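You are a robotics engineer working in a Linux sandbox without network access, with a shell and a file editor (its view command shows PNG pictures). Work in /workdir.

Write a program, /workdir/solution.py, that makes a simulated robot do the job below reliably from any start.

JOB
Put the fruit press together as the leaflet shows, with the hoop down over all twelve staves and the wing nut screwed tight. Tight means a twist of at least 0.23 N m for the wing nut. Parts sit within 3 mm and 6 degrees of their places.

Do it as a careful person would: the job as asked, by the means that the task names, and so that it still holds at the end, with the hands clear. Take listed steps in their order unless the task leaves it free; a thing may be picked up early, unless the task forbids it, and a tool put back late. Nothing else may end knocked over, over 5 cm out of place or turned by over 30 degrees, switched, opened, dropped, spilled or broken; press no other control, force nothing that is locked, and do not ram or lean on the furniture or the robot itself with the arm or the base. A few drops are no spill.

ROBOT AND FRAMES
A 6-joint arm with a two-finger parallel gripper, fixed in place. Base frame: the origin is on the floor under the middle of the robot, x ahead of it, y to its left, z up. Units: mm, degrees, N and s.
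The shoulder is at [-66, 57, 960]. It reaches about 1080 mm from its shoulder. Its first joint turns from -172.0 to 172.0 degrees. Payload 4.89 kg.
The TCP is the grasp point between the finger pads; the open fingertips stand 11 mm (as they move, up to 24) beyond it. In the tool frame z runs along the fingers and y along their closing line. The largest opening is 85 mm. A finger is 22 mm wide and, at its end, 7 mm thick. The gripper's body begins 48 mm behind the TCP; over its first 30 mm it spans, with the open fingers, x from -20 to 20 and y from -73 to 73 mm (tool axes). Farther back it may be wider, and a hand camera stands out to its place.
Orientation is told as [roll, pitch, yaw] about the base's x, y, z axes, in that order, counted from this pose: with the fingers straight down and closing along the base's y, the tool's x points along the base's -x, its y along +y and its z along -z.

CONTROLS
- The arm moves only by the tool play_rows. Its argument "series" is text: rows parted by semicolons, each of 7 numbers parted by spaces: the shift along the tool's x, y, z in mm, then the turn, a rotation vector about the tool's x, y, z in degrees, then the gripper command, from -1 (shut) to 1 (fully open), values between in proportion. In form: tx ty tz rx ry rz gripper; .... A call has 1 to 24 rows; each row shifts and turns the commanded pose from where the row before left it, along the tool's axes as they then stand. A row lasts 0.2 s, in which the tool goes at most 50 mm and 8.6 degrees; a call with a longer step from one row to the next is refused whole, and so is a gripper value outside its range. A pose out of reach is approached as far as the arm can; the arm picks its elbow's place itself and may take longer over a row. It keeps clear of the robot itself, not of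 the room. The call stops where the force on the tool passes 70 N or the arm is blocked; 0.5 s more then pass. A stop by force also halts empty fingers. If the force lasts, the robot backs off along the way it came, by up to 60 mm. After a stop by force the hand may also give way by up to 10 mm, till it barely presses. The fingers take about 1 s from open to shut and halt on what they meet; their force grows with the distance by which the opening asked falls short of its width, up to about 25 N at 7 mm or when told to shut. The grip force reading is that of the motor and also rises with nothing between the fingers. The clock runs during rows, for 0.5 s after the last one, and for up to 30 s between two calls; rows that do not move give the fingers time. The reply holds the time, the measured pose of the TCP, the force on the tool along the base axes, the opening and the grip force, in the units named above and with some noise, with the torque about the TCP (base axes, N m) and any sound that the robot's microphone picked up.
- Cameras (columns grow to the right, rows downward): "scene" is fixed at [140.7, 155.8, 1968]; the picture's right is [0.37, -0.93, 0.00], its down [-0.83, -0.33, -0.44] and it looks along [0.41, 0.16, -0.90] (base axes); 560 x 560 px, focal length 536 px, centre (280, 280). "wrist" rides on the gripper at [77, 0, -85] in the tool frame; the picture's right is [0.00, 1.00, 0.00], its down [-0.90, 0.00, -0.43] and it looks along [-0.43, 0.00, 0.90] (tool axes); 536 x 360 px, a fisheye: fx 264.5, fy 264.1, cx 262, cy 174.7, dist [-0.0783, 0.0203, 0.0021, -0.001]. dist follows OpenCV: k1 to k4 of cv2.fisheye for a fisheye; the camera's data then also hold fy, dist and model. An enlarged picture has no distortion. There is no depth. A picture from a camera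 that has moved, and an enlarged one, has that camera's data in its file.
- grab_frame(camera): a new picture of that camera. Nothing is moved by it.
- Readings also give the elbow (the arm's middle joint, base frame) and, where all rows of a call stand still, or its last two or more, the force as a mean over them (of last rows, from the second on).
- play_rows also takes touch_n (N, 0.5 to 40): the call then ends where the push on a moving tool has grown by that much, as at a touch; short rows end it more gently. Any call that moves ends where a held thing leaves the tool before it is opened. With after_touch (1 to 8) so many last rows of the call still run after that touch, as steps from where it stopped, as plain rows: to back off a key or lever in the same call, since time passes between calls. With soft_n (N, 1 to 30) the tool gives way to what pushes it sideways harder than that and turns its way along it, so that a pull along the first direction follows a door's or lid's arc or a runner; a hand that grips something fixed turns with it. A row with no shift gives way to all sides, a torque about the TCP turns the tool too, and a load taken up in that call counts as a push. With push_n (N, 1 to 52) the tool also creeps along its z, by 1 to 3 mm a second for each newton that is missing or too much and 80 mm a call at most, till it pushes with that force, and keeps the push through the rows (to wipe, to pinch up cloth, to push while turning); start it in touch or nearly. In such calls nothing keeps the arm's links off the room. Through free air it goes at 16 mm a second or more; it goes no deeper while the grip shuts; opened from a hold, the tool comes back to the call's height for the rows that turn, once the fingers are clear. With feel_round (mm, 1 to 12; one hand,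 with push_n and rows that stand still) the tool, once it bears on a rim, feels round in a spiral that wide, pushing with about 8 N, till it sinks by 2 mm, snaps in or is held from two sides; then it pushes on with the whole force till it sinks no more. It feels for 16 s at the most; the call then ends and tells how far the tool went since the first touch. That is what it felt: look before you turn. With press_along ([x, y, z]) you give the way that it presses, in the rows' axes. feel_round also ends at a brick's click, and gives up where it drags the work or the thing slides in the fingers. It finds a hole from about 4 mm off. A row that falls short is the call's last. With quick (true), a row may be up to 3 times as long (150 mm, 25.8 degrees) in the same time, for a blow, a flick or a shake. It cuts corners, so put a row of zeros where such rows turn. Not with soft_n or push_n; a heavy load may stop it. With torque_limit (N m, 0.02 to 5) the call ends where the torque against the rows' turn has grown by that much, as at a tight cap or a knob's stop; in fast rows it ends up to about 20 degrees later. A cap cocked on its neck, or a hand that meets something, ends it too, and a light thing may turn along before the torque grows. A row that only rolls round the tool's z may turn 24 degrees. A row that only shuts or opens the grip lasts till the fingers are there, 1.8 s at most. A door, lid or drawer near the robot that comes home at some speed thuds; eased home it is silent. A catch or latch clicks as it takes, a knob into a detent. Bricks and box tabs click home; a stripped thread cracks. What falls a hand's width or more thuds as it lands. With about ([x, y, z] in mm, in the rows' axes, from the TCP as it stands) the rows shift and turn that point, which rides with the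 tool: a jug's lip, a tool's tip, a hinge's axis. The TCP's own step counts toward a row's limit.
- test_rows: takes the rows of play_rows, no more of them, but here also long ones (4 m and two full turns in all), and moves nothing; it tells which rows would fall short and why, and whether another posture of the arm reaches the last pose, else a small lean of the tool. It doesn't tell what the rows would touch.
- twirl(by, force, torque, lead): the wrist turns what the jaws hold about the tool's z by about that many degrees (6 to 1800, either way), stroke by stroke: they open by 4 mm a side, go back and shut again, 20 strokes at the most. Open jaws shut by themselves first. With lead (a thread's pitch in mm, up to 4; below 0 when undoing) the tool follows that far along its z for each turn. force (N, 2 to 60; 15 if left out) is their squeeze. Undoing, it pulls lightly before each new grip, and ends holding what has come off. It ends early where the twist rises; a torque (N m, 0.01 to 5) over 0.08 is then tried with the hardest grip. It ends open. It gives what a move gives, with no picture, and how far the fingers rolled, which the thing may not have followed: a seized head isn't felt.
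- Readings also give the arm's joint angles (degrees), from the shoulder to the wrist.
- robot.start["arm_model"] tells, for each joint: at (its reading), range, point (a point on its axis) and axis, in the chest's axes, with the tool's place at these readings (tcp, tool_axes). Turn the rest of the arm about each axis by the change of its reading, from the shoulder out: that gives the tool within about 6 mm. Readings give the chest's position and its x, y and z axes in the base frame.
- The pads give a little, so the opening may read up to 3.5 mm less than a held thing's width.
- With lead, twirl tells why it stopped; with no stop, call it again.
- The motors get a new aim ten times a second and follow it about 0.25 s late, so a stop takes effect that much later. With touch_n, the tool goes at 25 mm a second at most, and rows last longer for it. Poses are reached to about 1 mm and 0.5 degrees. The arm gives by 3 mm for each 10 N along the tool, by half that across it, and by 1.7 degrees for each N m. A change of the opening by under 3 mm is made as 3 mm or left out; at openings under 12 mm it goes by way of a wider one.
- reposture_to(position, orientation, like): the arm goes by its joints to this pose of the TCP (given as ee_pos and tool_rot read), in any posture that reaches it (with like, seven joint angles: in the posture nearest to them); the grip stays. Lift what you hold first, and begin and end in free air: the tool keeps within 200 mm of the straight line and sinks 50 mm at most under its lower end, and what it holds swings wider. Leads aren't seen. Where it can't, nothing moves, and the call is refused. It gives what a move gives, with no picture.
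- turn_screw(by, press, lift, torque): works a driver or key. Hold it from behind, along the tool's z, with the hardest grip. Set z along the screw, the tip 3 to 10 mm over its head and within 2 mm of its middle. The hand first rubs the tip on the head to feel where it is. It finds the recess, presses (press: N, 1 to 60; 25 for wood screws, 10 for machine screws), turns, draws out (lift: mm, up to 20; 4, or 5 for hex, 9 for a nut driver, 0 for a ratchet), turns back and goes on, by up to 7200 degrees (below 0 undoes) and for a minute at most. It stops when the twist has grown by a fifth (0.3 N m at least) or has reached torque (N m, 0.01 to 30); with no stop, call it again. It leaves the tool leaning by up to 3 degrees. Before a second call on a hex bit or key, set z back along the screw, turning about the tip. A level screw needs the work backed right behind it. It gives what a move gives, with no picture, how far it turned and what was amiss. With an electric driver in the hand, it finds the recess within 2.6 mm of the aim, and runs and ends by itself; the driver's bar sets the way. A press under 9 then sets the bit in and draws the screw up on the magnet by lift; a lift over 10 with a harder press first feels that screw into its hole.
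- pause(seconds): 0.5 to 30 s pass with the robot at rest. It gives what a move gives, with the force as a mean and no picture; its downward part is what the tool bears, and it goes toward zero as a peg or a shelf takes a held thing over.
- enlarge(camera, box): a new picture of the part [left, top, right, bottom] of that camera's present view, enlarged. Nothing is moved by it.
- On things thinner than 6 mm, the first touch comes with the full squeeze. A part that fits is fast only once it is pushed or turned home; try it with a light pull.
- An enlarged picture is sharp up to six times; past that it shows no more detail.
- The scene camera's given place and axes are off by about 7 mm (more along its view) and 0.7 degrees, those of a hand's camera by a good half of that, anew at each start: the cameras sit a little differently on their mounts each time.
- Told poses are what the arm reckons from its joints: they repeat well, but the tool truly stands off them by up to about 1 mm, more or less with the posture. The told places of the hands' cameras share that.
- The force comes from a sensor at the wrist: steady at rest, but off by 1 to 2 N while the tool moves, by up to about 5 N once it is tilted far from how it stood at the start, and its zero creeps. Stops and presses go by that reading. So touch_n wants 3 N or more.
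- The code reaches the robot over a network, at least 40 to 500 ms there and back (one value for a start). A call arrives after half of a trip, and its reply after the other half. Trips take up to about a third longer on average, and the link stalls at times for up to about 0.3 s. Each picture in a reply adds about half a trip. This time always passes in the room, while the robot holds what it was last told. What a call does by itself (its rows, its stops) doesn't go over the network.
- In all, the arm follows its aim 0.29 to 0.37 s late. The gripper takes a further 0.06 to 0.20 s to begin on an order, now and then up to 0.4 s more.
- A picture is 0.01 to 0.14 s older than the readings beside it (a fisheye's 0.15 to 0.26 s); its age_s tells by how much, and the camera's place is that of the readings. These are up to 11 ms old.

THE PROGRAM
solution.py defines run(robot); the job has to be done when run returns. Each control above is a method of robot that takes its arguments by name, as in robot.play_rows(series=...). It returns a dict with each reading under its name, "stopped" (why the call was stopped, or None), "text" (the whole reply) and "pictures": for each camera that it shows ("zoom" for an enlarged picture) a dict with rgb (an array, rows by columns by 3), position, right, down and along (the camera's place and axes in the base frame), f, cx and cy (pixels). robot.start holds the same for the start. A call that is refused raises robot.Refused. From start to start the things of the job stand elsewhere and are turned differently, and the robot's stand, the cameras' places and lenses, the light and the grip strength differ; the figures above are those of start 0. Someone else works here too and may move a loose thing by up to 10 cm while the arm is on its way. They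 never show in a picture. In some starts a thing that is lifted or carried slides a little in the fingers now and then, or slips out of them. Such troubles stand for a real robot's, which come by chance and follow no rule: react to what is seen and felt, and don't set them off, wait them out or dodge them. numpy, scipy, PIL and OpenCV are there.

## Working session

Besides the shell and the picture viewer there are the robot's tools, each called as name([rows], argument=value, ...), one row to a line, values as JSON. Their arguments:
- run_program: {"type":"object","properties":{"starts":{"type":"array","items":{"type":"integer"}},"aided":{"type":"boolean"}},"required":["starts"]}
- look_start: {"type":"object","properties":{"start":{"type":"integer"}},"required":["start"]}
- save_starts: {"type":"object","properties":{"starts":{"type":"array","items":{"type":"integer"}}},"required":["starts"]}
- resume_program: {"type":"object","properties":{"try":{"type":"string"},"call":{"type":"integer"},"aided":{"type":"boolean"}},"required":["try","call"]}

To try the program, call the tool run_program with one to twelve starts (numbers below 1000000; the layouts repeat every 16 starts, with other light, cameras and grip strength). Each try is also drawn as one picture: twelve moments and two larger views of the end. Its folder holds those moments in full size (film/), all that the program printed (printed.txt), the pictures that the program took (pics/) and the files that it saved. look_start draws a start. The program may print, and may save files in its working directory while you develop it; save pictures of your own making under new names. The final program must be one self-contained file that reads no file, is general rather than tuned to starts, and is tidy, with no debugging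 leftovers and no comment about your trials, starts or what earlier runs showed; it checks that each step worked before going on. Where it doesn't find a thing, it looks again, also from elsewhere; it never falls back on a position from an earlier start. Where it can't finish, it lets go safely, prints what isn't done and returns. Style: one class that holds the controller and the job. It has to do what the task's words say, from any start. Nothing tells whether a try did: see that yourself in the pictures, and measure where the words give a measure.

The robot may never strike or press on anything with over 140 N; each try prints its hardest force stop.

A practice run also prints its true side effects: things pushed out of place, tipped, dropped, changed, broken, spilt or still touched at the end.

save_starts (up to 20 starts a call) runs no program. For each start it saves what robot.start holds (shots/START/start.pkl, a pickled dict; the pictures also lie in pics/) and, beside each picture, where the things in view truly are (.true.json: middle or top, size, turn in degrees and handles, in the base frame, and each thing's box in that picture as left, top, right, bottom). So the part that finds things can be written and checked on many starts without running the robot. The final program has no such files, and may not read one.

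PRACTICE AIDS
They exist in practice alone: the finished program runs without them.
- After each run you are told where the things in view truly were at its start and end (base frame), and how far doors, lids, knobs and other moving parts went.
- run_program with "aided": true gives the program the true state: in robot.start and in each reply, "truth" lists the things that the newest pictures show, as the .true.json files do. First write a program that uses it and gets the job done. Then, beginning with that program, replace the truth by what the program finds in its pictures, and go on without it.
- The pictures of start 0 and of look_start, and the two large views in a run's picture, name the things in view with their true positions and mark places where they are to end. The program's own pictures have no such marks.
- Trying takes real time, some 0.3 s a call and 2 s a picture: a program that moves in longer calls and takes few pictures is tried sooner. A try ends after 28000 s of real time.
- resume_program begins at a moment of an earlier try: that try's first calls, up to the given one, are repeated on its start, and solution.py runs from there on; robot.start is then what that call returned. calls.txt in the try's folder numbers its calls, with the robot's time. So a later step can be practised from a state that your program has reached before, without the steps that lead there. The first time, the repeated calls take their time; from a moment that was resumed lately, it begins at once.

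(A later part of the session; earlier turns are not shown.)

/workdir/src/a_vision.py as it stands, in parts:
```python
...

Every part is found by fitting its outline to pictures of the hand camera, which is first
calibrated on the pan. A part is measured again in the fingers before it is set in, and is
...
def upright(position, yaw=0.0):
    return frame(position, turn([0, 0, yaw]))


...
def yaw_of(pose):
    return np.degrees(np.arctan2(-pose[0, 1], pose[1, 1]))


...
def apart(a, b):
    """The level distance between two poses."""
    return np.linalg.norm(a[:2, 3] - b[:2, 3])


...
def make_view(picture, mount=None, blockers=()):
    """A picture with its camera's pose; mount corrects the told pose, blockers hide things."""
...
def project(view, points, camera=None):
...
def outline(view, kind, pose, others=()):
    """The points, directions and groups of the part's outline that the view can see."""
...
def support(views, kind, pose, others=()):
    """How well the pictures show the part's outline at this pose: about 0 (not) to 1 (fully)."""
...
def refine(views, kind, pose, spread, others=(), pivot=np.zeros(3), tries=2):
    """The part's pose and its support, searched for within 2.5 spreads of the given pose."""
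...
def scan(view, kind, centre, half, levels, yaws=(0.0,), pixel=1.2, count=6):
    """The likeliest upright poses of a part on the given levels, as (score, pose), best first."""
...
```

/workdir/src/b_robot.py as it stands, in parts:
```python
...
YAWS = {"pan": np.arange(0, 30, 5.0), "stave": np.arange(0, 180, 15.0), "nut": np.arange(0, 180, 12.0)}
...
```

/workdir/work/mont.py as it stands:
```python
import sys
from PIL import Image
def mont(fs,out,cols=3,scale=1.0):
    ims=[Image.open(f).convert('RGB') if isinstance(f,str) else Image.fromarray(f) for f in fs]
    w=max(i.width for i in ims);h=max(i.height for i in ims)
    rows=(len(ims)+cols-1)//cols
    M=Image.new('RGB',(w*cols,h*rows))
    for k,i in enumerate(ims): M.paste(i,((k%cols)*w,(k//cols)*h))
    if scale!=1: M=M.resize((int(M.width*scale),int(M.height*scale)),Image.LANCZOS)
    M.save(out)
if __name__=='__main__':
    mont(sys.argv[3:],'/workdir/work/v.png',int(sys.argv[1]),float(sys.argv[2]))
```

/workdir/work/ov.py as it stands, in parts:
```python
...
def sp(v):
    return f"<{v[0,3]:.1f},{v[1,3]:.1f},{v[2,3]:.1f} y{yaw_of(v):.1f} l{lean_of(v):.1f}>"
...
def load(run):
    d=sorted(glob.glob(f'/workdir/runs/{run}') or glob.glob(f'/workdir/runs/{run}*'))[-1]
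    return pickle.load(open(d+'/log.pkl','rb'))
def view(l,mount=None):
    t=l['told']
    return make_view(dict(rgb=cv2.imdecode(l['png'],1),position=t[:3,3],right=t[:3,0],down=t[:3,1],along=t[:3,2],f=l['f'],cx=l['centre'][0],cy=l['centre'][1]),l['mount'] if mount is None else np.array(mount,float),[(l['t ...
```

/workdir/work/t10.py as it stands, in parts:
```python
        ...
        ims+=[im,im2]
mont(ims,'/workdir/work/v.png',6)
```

```bash
cd /workdir && grep -n -B8 -A14 "left the" runs/012_start0/printed.txt | cut -c1-220 | head -70; grep -h "measure_held" runs/011_start0/printed.txt runs/012_start0/printed.txt | cut -c1-150
```

```text
116-        #340 track_pan(view37) = True  pan<620.1,255.8,898.5 y174.0 l0.0> s0.75
117-      #340 review(block<634.3,85.3,908.3 y-0.0 l0.0>s0.74) = view37
118-    #340 find(block) = [block<634.3,85.3,908.3 y-0.0 l0.0>s0.74,view37]
119-    #340 grips_on(block<634.3,85.3,908.3 y-0.0 l0.0>s0.74,block 1) = [[30,35],[45,28],[45,35],[30,28],[135,28],[60,35],..]
120-    #344 t690 play{'touch_n': 5} n3 ok=True <622.9,78.9,935.4 y29.8 l34.8> err[-1.3 -0.6  0.4][-0.2 -0.2 -0.1] F[-2.2 -0.8  0. ] M[0.09 -0.28 -0.04] w69.9
121-  #346 pick(block 1) = True
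122-  #346 t693 real302 > place(block 1)
123-    #346 seat_yaw(block 1) = 210
124:      #347 play_rows stopped=stopped in row 4: the held thing left the tool; the commanded pose is now the measured one {}
125-    #347 t695 play n14 ok=False <622.8,79.8,1110.0 y29.7 l34.9> err[  14.7 -170.8  -56.5][3.2 0.1 4.9] F[-1.8 -0.8 -0.4] M[0.12 -0.25 -0.05] w5.7
126-    #348 measure_held() = False s0.31 moved<0.0,0.0,0.0 y0.0 l0.0>[0. 0. 0.] w5.7
127-    #349 track_pan(view40) = True  pan<620.8,255.8,898.7 y174.3 l0.0> s0.66
128-      #351 t699 play{'touch_n': 6} n6 ok=False <607.8,249.9,1139.1 y24.3 l34.6> err[-1.  -0.6 93.8][ 0.2 -0.2 -0. ] F[-1.8 -1.1  0.5] M[0.11 -0.19 -0.01] w0.0
129-      #353 t702 play{'touch_n': 6} n5 ok=False <612.8,252.3,1142.4 y24.3 l35.1> err[ 1.3  0.5 97.1][-0.2  0.3  0.3] F[-1.7 -1.   1.3] M[0.15 -0.27 -0.01] w0.0
130-      #355 t705 play{'touch_n': 6} n5 ok=False <605.4,249.0,1136.9 y23.9 l35.0> err[-0.7 -0.3 91.6][-0.1  0.2 -0.3] F[-3.5 -2.3  1.6] M[0.16 -0.20 0.02] w0.0
131-      #357 t708 play{'touch_n': 6} n5 ok=False <607.5,253.2,1139.7 y24.2 l34.5> err[-0.3  0.4 94.4][ 0.1 -0.3 -0. ] F[-2.5 -1.6  0.2] M[0.15 -0.28 -0.01] w0.0
132-      #359 t710 play{'touch_n': 6} n5 ok=False <610.0,248.2,1139.7 y24.3 l34.5> err[ 0.2 -0.1 94.4][ 0.2 -0.3 -0. ] F[-3.4 -1.7  1.4] M[0.13 -0.20 0.02] w0.0
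133-    #359 lower(block 1,210) = False gap79.4
134-    #359 seat_yaw(block 1) = 210
135-    #361 measure_held() = False s0.22 moved<0.0,0.0,0.0 y0.0 l0.0>[0. 0. 0.] w0.0
136-    #362 track_pan(view42) = True  pan<620.7,255.8,898.9 y174.4 l0.0> s0.65
137-      #364 t716 play{'touch_n': 6} n6 ok=False <609.0,250.1,1139.8 y24.3 l35.0> err[ 0.3 -0.5 94.3][ 0.1  0.2 -0.1] F[-2.1 -1.4  0.9] M[0.13 -0.15 0.02] w0.0
138-      #366 t718 play{'touch_n': 6} n5 ok=False <611.7,251.8,1142.1 y24.2 l34.9> err[ 0.2 -0.  96.6][-0.4  0.1  0.1] F[-3.  -1.9  1.1] M[0.09 -0.17 0.00] w0.0
      #36 measure_held() = True s0.34 moved<0.9,-0.4,0.0 y0.0 l0.2>[-0.2  0.  -0. ] w23.5
      #54 measure_held() = True s0.34 moved<1.6,-0.2,-0.8 y-0.0 l0.3>[-0.1 -0.3  0. ] w39.9
      #72 measure_held() = True s0.72 moved<0.3,0.5,-7.2 y0.1 l0.6>[ 0.1 -0.6  0.1] w10.1
      #75 measure_held() = True s0.62 moved<-1.6,-0.2,2.8 y-0.0 l0.9>[-0.   0.9 -0. ] w10.1
      #93 measure_held() = True s0.72 moved<1.4,1.8,-2.9 y-0.3 l0.9>[ 0.2 -0.9 -0.3] w10.1
      #96 measure_held() = True s0.63 moved<-0.9,-0.2,-0.1 y-0.0 l0.4>[-0.   0.4 -0. ] w10.1
      #113 measure_held() = True s0.51 moved<1.3,-0.2,-0.0 y-0.0 l0.9>[ 0.1 -0.9 -0. ] w10.1
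      #116 measure_held() = True s0.61 moved<0.0,-0.1,-0.1 y-0.1 l0.1>[-0.   0.1 -0.1] w10.1
      #133 measure_held() = True s0.66 moved<1.1,-0.3,-0.3 y0.0 l0.8>[-0.  -0.8  0. ] w10.1
      #136 measure_held() = True s0.57 moved<-1.8,0.4,-0.4 y-0.1 l1.0>[ 0.   1.  -0.1] w10.1
      #154 measure_held() = True s0.71 moved<0.5,1.5,0.1 y-0.1 l0.6>[ 0.4 -0.5 -0.1] w10.1
      #157 measure_held() = True s0.69 moved<-0.1,0.3,-0.1 y0.1 l0.2>[-0.2  0.   0.1] w10.1
      #175 measure_held() = True s0.58 moved<1.2,0.4,-8.0 y-0.7 l1.1>[-0.3 -1.1 -0.7] w10.1
      #178 measure_held() = True s0.72 moved<-0.2,0.1,0.1 y0.2 l0.1>[ 0.1 -0.1  0.2] w10.1
      #195 measure_held() = True s0.69 moved<0.9,1.6,-0.4 y-0.3 l0.6>[ 0.1 -0.6 -0.3] w10.1
      #198 measure_held() = True s0.62 moved<0.1,-0.4,0.3 y0.1 l0.2>[-0.1 -0.2  0.1] w10.1
      #215 measure_held() = True s0.64 moved<1.5,1.1,0.2 y-0.3 l0.9>[-0.2 -0.9 -0.3] w10.1
      #218 measure_held() = True s0.62 moved<-6.6,-0.4,-0.2 y-0.3 l3.0>[-0.3  3.  -0.3] w10.1
  #216 measure_held() = True s0.71 moved<1.1,1.0,0.2 y-0.3 l0.5>[-0.2 -0.5 -0.3] w10.1
    #233 measure_held() = True s0.64 moved<0.5,0.6,-0.8 y-0.0 l0.3>[ 0.1 -0.3 -0. ] w10.1
    #250 measure_held() = True s0.57 moved<-0.5,-0.4,3.8 y-0.4 l1.1>[-1.1  0.1 -0.4] w10.1
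    #263 measure_held() = True s0.67 moved<-1.6,2.4,-17.0 y0.2 l1.3>[1.3 0.4 0.2] w10.1
    #282 measure_held() = True s0.77 moved<0.6,0.2,-0.4 y-0.0 l0.4>[ 0.2 -0.3 -0. ] w10.1
    #314 measure_held() = True s0.70 moved<1.0,1.1,0.2 y-0.1 l0.5>[ 0.2 -0.5 -0.1] w10.1
    #331 measure_held() = True s0.73 moved<-0.9,0.9,-3.2 y0.0 l1.8>[ 1.8 -0.1 -0. ] w5.7
    #348 measure_held() = False s0.31 moved<0.0,0.0,0.0 y0.0 l0.0>[0. 0. 0.] w5.7
    #361 measure_held() = False s0.22 moved<0.0,0.0,0.0 y0.0 l0.0>[0. 0. 0.] w0.0
    #374 measure_held() = False s0.27 moved<0.0,0.0,0.0 y0.0 l0.0>[0. 0. 0.] w0.0
    #387 measure_held() = False s0.13 moved<0.0,0.0,0.0 y0.0 l0.0>[0. 0. 0.] w0.0
```

```bash
cd /workdir/work && cat > t13.py <<'E'
from ov import *
for run in ('014_start1','011_start0','008_start14','007_start2'):
    L=load(run); i0=[i for i,l in enumerate(L) if l['pan'] is not None][0]
    V=[view(l) for l in L[i0:i0+7]]; level=L[i0]['pan'][2,3]
    for kind in ('nut','washer'):
        G=[]
        for v,l in zip(V,L[i0:]):
            G+=[(s,p) for s,p in scan(v,kind,l['point'],240,level+np.array([0,10]),YAWS.get(kind,(0.,)))]
        G.sort(key=lambda g:-g[0]); tried=[]
        print(run,kind)
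        for s,p in G:
            if any(apart(p,q)<8 for q in tried): continue
            tried.append(p)
            sh=[v for v,l in zip(V,L[i0:]) if len(outline(v,kind,p)[0])>15 and np.linalg.norm(l['point'][:2]-p[:2,3])<290]
            t=time.time()
            sc,q=max((refine(sh,kind,upright([*p[:2,3],z],yaw_of(p)),[2.5,2.5,.5,0 if kind=='nut' else 3,3,4 if kind=='nut' else 0],tries=1) for z in (level,level+10)),key=lambda o:o[0])
            print('   ',round(s,2),sp(p),len(sh),round(sc,2),sp(q),[round(support([v],kind,q),2) for v in sh],round(time.time()-t,2))
            if len(tried)>4: break
E
python t13.py
```

```text
014_start1 nut
    0.47 <773.1,516.6,900.3 y12.0 l0.0> 2 0.41 <770.2,515.2,900.5 y1.2 l11.3> [0.46, 0.35] 0.14
    0.46 <515.1,550.4,910.3 y96.0 l0.0> 3 0.18 <514.8,550.6,900.7 y100.1 l0.4> [0.12, 0.27, 0.16] 0.2
    0.44 <519.9,267.8,900.3 y60.0 l0.0> 3 0.11 <521.8,262.3,910.5 y63.4 l1.4> [0.17, 0.08, 0.09] 0.19
    0.43 <583.5,243.8,910.3 y72.0 l0.0> 3 0.11 <582.9,245.1,910.2 y71.9 l0.2> [0.25, 0.05, 0.02] 0.19
    0.43 <647.1,221.0,910.3 y84.0 l0.0> 4 0.05 <647.8,226.0,900.4 y82.3 l4.7> [-0.01, 0.14, -0.0, 0.04] 0.25
014_start1 washer
    0.79 <426.3,404.0,900.3 y-0.0 l0.0> 3 0.65 <426.8,403.2,900.1 y-0.0 l1.0> [0.65, 0.59, 0.72] 0.15
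    0.65 <723.9,73.2,900.3 y-0.0 l0.0> 3 0.21 <717.7,67.3,910.5 y-0.1 l5.6> [0.12, 0.34, 0.17] 0.15
    0.65 <516.3,49.2,900.3 y-0.0 l0.0> 4 0.16 <516.2,48.5,900.0 y-0.0 l4.3> [0.1, 0.34, 0.08, 0.12] 0.19
    0.6 <631.5,73.2,900.3 y-0.0 l0.0> 4 0.15 <629.0,72.7,910.5 y0.0 l1.6> [0.34, 0.15, 0.06, 0.05] 0.19
    0.59 <631.5,406.0,900.3 y-0.0 l0.0> 3 0.19 <628.3,399.4,910.4 y-0.0 l1.8> [0.14, 0.29, 0.13] 0.14
011_start0 nut
    0.71 <687.9,433.1,898.5 y-0.0 l0.0> 3 0.62 <684.8,429.1,908.0 y0.1 l0.2> [0.65, 0.59, 0.61] 0.2
    0.44 <476.7,51.5,898.5 y96.0 l0.0> 4 0.15 <479.6,57.4,908.2 y99.4 l2.6> [0.12, 0.15, 0.19, 0.14] 0.26
    0.44 <510.3,551.1,908.5 y96.0 l0.0> 4 0.21 <512.1,552.1,898.2 y96.9 l0.5> [0.24, 0.25, 0.2, 0.15] 0.26
    0.43 <633.9,592.9,908.5 y72.0 l0.0> 3 0.14 <635.5,597.7,898.4 y72.5 l2.0> [0.27, 0.05, 0.08] 0.21
    0.42 <623.1,264.9,898.5 y72.0 l0.0> 3 0.12 <624.2,267.9,898.5 y73.7 l0.6> [0.26, 0.06, 0.04] 0.2
011_start0 washer
    0.75 <507.9,722.9,908.5 y-0.0 l0.0> 2 0.68 <508.8,726.9,898.2 y0.0 l0.3> [0.65, 0.72] 0.11
    0.64 <474.3,60.7,898.5 y-0.0 l0.0> 4 0.17 <475.6,55.9,908.6 y-0.0 l3.2> [0.15, 0.17, 0.23, 0.11] 0.2
    0.61 <474.3,52.5,898.5 y-0.0 l0.0> 4 0.18 <475.6,55.7,908.5 y0.0 l2.6> [0.15, 0.17, 0.26, 0.13] 0.19
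    0.6 <501.9,417.9,908.5 y-0.0 l0.0> 3 0.22 <500.3,419.5,908.7 y-0.0 l1.3> [0.16, 0.34, 0.17] 0.15
    0.6 <690.3,427.5,908.5 y-0.0 l0.0> 3 0.2 <692.0,431.7,898.6 y0.0 l1.7> [0.11, 0.37, 0.12] 0.15Traceback (most recent call last):
  File "/workdir/work/t13.py", line 3, in <module>
    L=load(run); i0=[i for i,l in enumerate(L) if l['pan'] is not None][0]
                    ~~~~~~~~~~~~~~~~~~~~~~~~~~~~~~~~~~~~~~~~~~~~~~~~~~~^^^
IndexError: list index out of range
```

```bash
cd /workdir/work && cat > t14.py <<'E'
from ov import *
ims=[]
for n in range(16):
    st=pickle.load(open(f'/workdir/shots/{n}/start.pkl','rb'))
    v=make_view(st['pictures']['scene'])
    Y,X=np.meshgrid(np.arange(850,-250,-1.6),np.arange(880,220,-1.6))
    px=project(v,np.stack([X,Y,X*0+910],-1))
    im=cv2.remap(v.rgb,px.astype(np.float32),None,cv2.INTER_CUBIC).copy()
    cv2.putText(im,str(n),(5,25),0,1,(255,0,0),2); ims.append(im)
mont(ims[:9],'/workdir/work/v.png',3); mont(ims[9:],'/workdir/work/m0.png',3)
E
python t14.py
```

```text
(no output)
```

View /workdir/work/v.png

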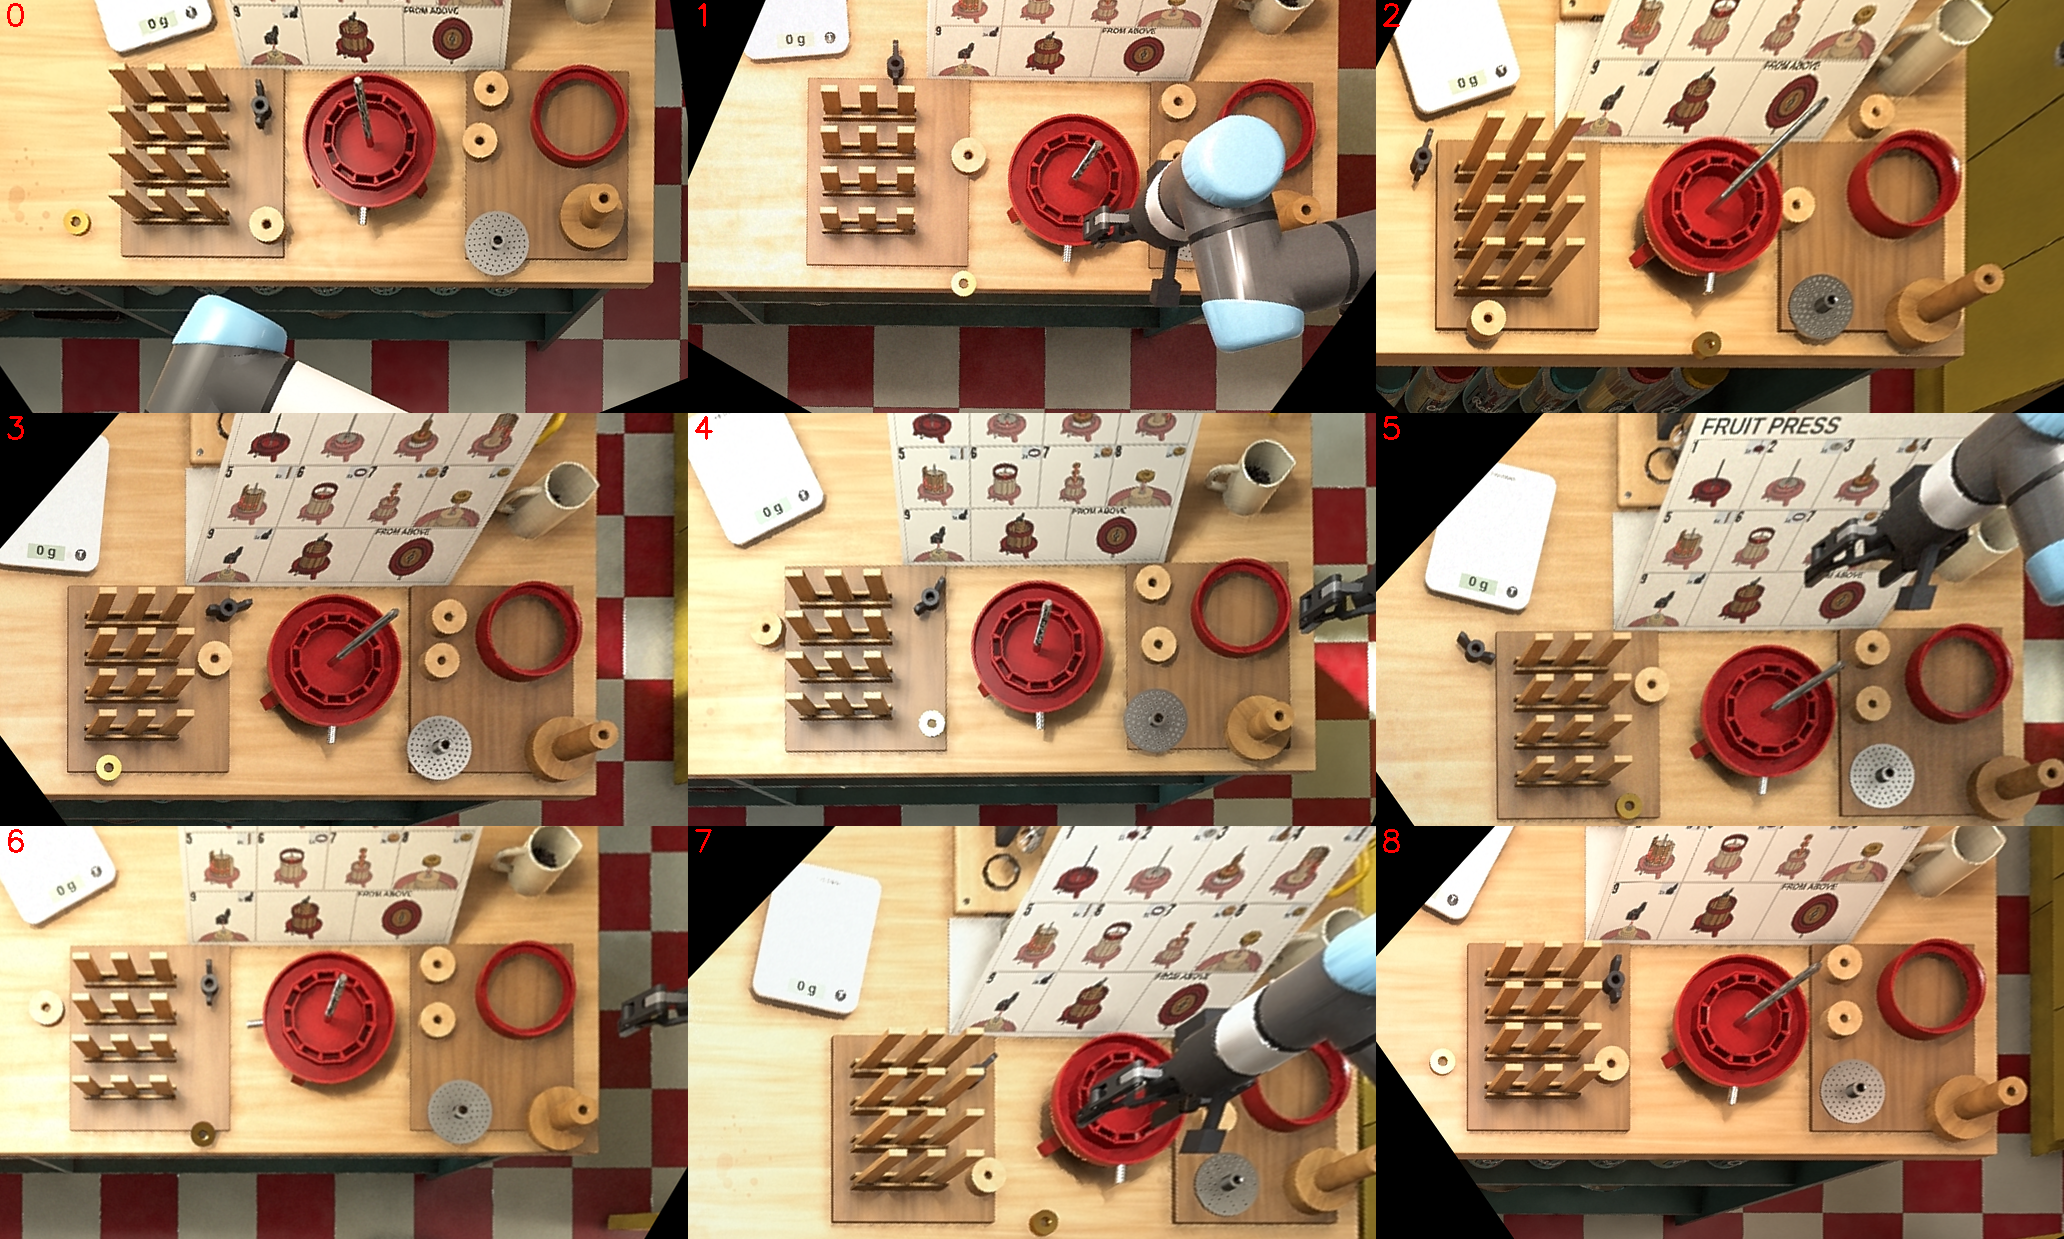

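View /workdir/work/m0.png

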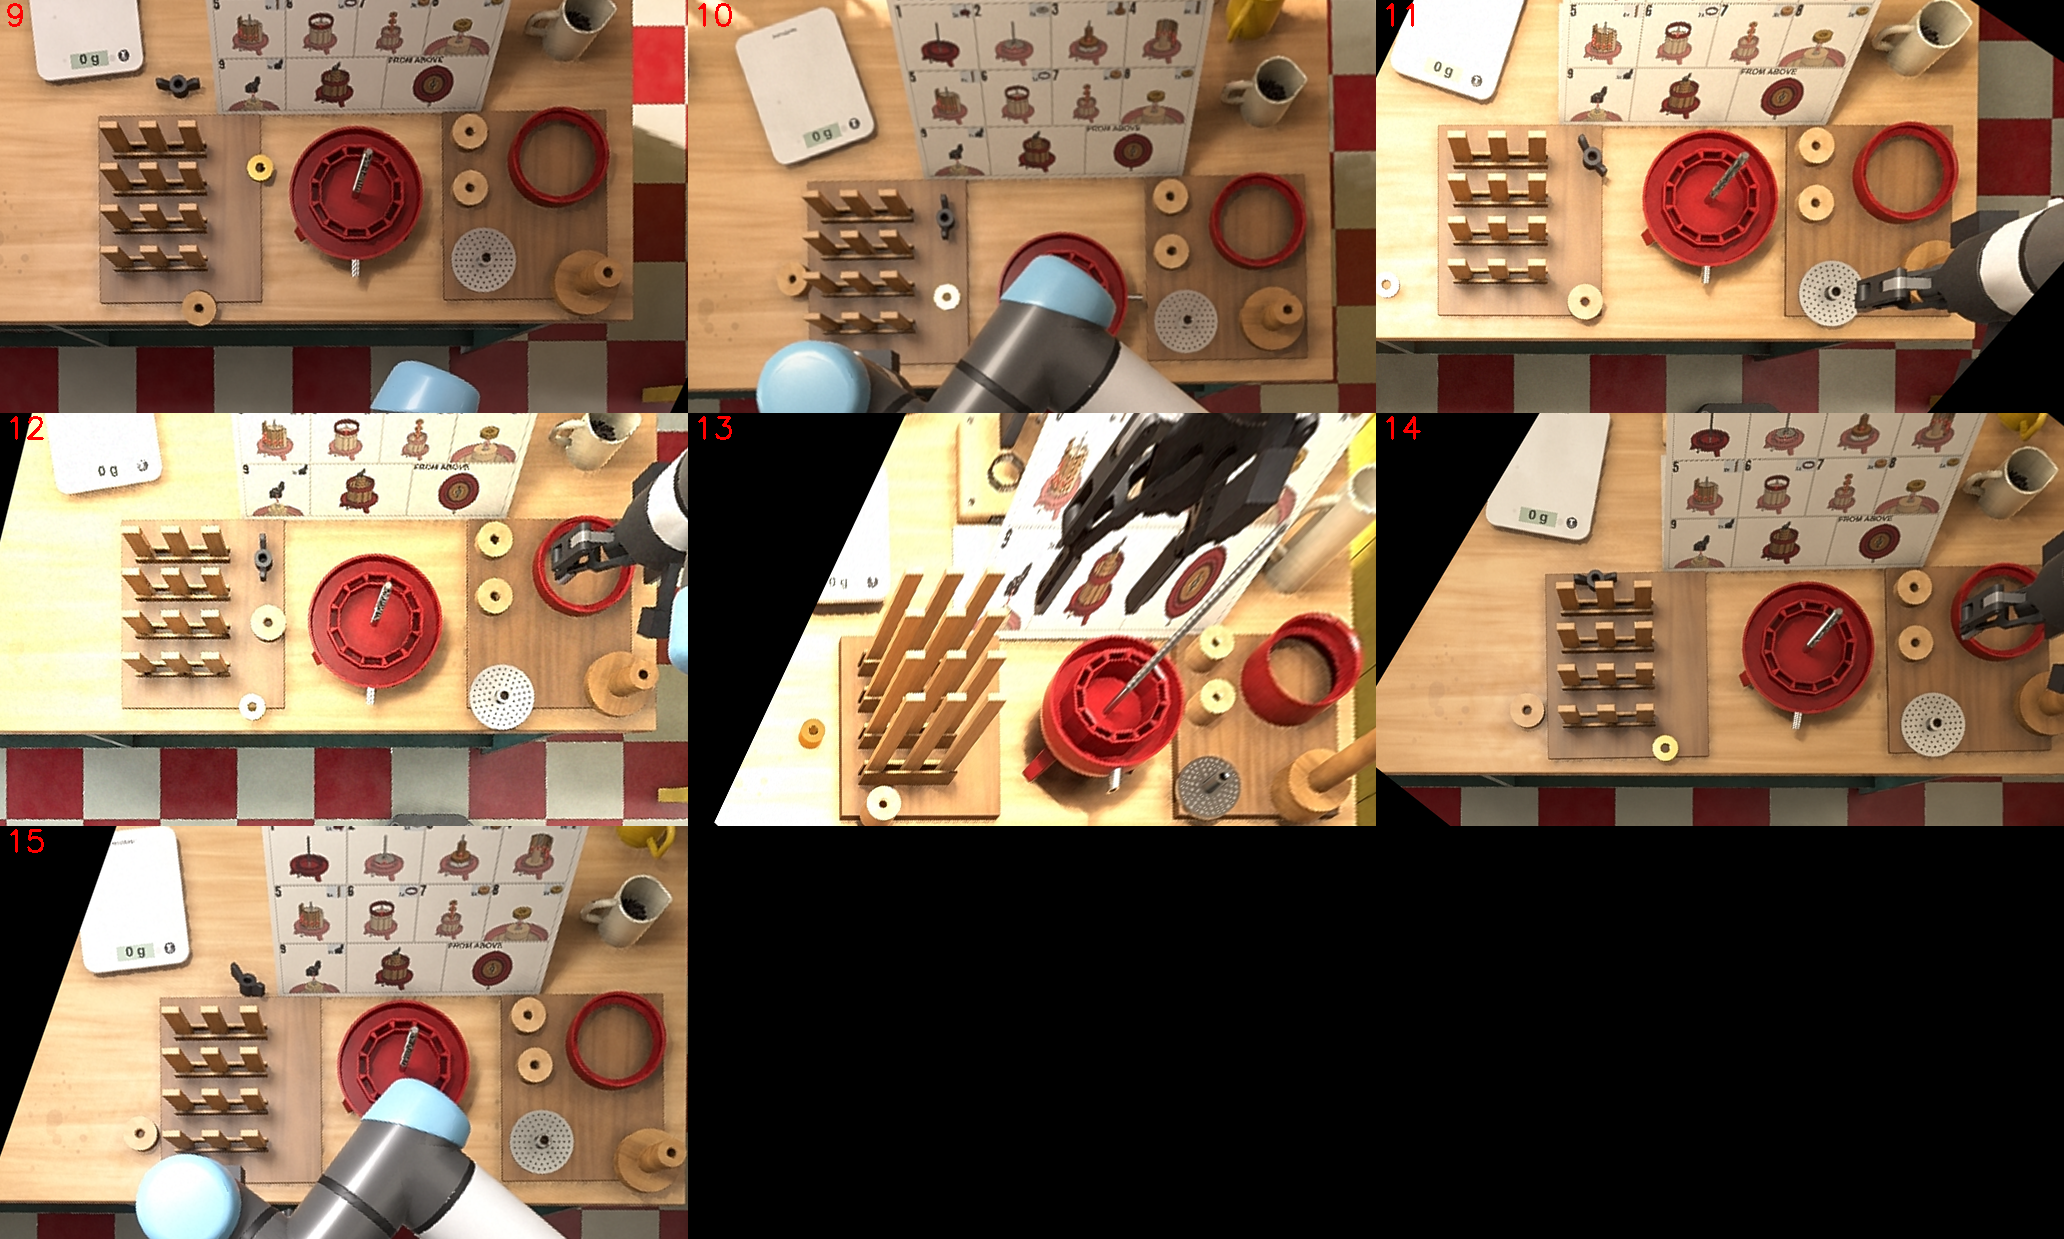

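```bash
cd /workdir && sed -n 50,125p runs/016_start1/printed.txt | cut -c1-110
```

```text
#196 t482 play{'torque_limit': 0.12} n15 ok=False <579.9,238.0,1134.5 y9.6 l0.2> err[-0.4 -0.3  5.3][ 0.2 -0.1
stroke 12 False turn 85.19999999840502
stop yaw 9.6 Mz -0.10 F [-3.6 -1.9  0.2] w 27.7
open yaw 9.7 Mz 0.01 F [ 0.7 -0.1 -0.1] w 36.5
shut yaw 9.7 Mz -0.05 F [ 0.7 -0.5  0. ] w 27.7
fwd yaw 8.2 Mz 0.03 F [-3.3 -0.8 -0.1] w 27.7
fwd yaw 6.1 Mz 0.01 F [-3.2 -1.6 -0.1] w 27.7
fwd yaw 4.0 Mz 0.03 F [ 0.  -0.4  0.6] w 27.4
fwd yaw 1.9 Mz -0.01 F [ 0.1 -0.3 -0.2] w 27.4
fwd yaw 0.2 Mz -0.01 F [ 1.   0.3 -0.4] w 27.0
fwd yaw -1.9 Mz 0.10 F [ 0.5 -0.3  0. ] w 27.0
fwd yaw -3.7 Mz 0.13 F [ 0.4 -0.4 -0.4] w 27.0
fwd yaw -5.8 Mz 0.16 F [-0.2 -0.9 -0.2] w 27.0
fwd yaw -7.5 Mz 0.16 F [-0.3 -0.5  0.1] w 27.0
fwd yaw -9.5 Mz 0.14 F [ 0.6 -0.4  0.1] w 26.2
fwd yaw -11.5 Mz 0.17 F [ 0.2 -0.6 -0.1] w 26.2
fwd yaw -13.5 Mz 0.24 F [ 0.3 -0.2  0.3] w 26.2
fwd yaw -15.3 Mz 0.23 F [ 0.4 -0.2 -0.4] w 27.0
fwd yaw -17.5 Mz 0.31 F [ 0.6 -0.7 -0.2] w 27.0
fwd yaw -19.3 Mz 0.33 F [ 0.8 -0.1 -0.5] w 27.0
fwd yaw -21.3 Mz 0.31 F [-0.4  0.   0.7] w 27.0
fwd yaw -23.4 Mz 0.31 F [ 0.2  0.  -0.2] w 27.0
fwd yaw -25.5 Mz 0.29 F [ 0.7 -0.7 -0.6] w 27.4
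fwd yaw -27.5 Mz 0.25 F [-0.3 -3.3 -0.3] w 27.4
fwd yaw -29.3 Mz 0.23 F [ 0.3 -3.  -0.5] w 27.7
fwd yaw -31.6 Mz 0.25 F [-1.2 -3.9  0.7] w 27.7
fwd yaw -33.4 Mz 0.25 F [ 0.3 -3.3  0.1] w 27.7
fwd yaw -35.4 Mz 0.20 F [-0.5 -3.1  0.2] w 28.1
fwd yaw -37.5 Mz 0.18 F [ 0.5 -3.8 -0.1] w 28.1
fwd yaw -39.7 Mz 0.19 F [ 1.3 -4.1 -0.3] w 28.1
fwd yaw -41.4 Mz 0.32 F [-1.6 -2.3  0.1] w 28.1
fwd yaw -43.3 Mz 0.40 F [-2.  -2.1 -0.3] w 28.5
fwd yaw -45.3 Mz 0.50 F [-1.6 -3.4 -0.5] w 28.5
hold yaw -45.5 Mz 0.32 F [-0.4 -2.4 -0.5] w 28.1
open yaw -45.4 Mz 0.00 F [ 0.8 -0.2 -0.9] w 36.9
shut yaw -45.2 Mz 0.15 F [ 0.9 -0.3 -0.6] w 28.1
back yaw -44.9 Mz -0.10 F [-1.1 -2.6 -0.1] w 28.1
back yaw -43.3 Mz -0.16 F [-0.9 -3.2  0.3] w 28.1
back yaw -41.7 Mz -0.13 F [-2.3 -2.5 -0.1] w 28.1
back yaw -40.0 Mz -0.02 F [-5.1 -1.2  0.3] w 28.1
back yaw -38.8 Mz -0.10 F [-4.1 -0.9  0.4] w 28.1
back yaw -37.3 Mz -0.10 F [-3.6 -1.6  0.4] w 27.7
back yaw -35.9 Mz -0.09 F [-2.3 -2.1 -0.1] w 27.7
back yaw -34.1 Mz -0.06 F [-2.5 -2.3 -0.5] w 27.7
fwd yaw -36.6 Mz 0.19 F [-2.2 -3.6 -0.2] w 27.7
fwd yaw -39.5 Mz 0.20 F [-1.1 -3.9 -0.3] w 28.1
fwd yaw -42.6 Mz 0.19 F [-0.1 -3.6 -0.1] w 28.1
fwd yaw -45.4 Mz 0.41 F [-2.1 -2.4 -0.2] w 28.5
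fwd yaw -48.0 Mz 0.55 F [-0.6 -0.9  1. ] w 28.5
fwd yaw -50.8 Mz 0.59 F [ 0.2 -2.3 -0.2] w 28.5
fwd yaw -53.8 Mz 0.71 F [-0.3 -0.4  0.1] w 28.5
fwd yaw -56.6 Mz 0.80 F [ 0.  -0.2  0.9] w 28.5
fwd yaw -59.6 Mz 0.77 F [-1.6  0.5 -0.3] w 28.5
fwd yaw -62.7 Mz 0.87 F [-0.9 -0.5  1.2] w 28.5
fwd yaw -65.5 Mz 0.81 F [ 1.4 -0.8 -0.5] w 28.5
fwd yaw -68.3 Mz 0.84 F [ 1.9 -0.9 -0.5] w 28.5
fwd yaw -71.7 Mz 0.86 F [-1.4 -0.6  1. ] w 28.5
fwd yaw -74.5 Mz 0.79 F [-1.   1.6 -0.3] w 28.5
fwd yaw -77.4 Mz 0.82 F [1.  0.3 0.1] w 28.5
fwd yaw -80.2 Mz 0.86 F [-0.6  0.   0.3] w 28.5
fwd yaw -83.3 Mz 0.92 F [-0.4 -0.7  1.3] w 28.5
fwd yaw -86.6 Mz 0.83 F [ 1.3 -0.4  0.6] w 28.5
fwd yaw -89.4 Mz 0.87 F [ 0.8 -0.5 -0.6] w 28.5
fwd yaw -92.3 Mz 0.89 F [-1.3  0.1  0.8] w 28.5
fwd yaw -95.7 Mz 0.90 F [ 1.2 -0.2  0.3] w 28.5
fwd yaw -98.4 Mz 0.93 F [ 0.5 -1.6  0.2] w 28.5
fwd yaw -101.3 Mz 0.97 F [ 0.2 -0.5  0.9] w 28.5
fwd yaw -104.5 Mz 0.85 F [ 2.3 -1.2  0.1] w 28.5
fwd yaw -107.2 Mz 0.80 F [ 0.9 -0.1 -0.2] w 28.5
fwd yaw -110.5 Mz 0.96 F [ 0.9 -0.7  0.7] w 28.5
fwd yaw -113.6 Mz 0.97 F [ 0.2 -0.6  0.5] w 28.5
fwd yaw -116.4 Mz 0.84 F [ 0.8 -0.3 -0.6] w 28.5
fwd yaw -119.3 Mz 0.98 F [ 1.   0.1 -0.4] w 28.5
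fwd yaw -122.5 Mz 0.97 F [ 0.1  0.4 -0.2] w 28.5
fwd yaw -125.5 Mz 0.95 F [-0.1 -0.3 -0.3] w 28.5
fwd yaw -128.3 Mz 0.79 F [ 1.9 -1.5 -0.9] w 28.5
```

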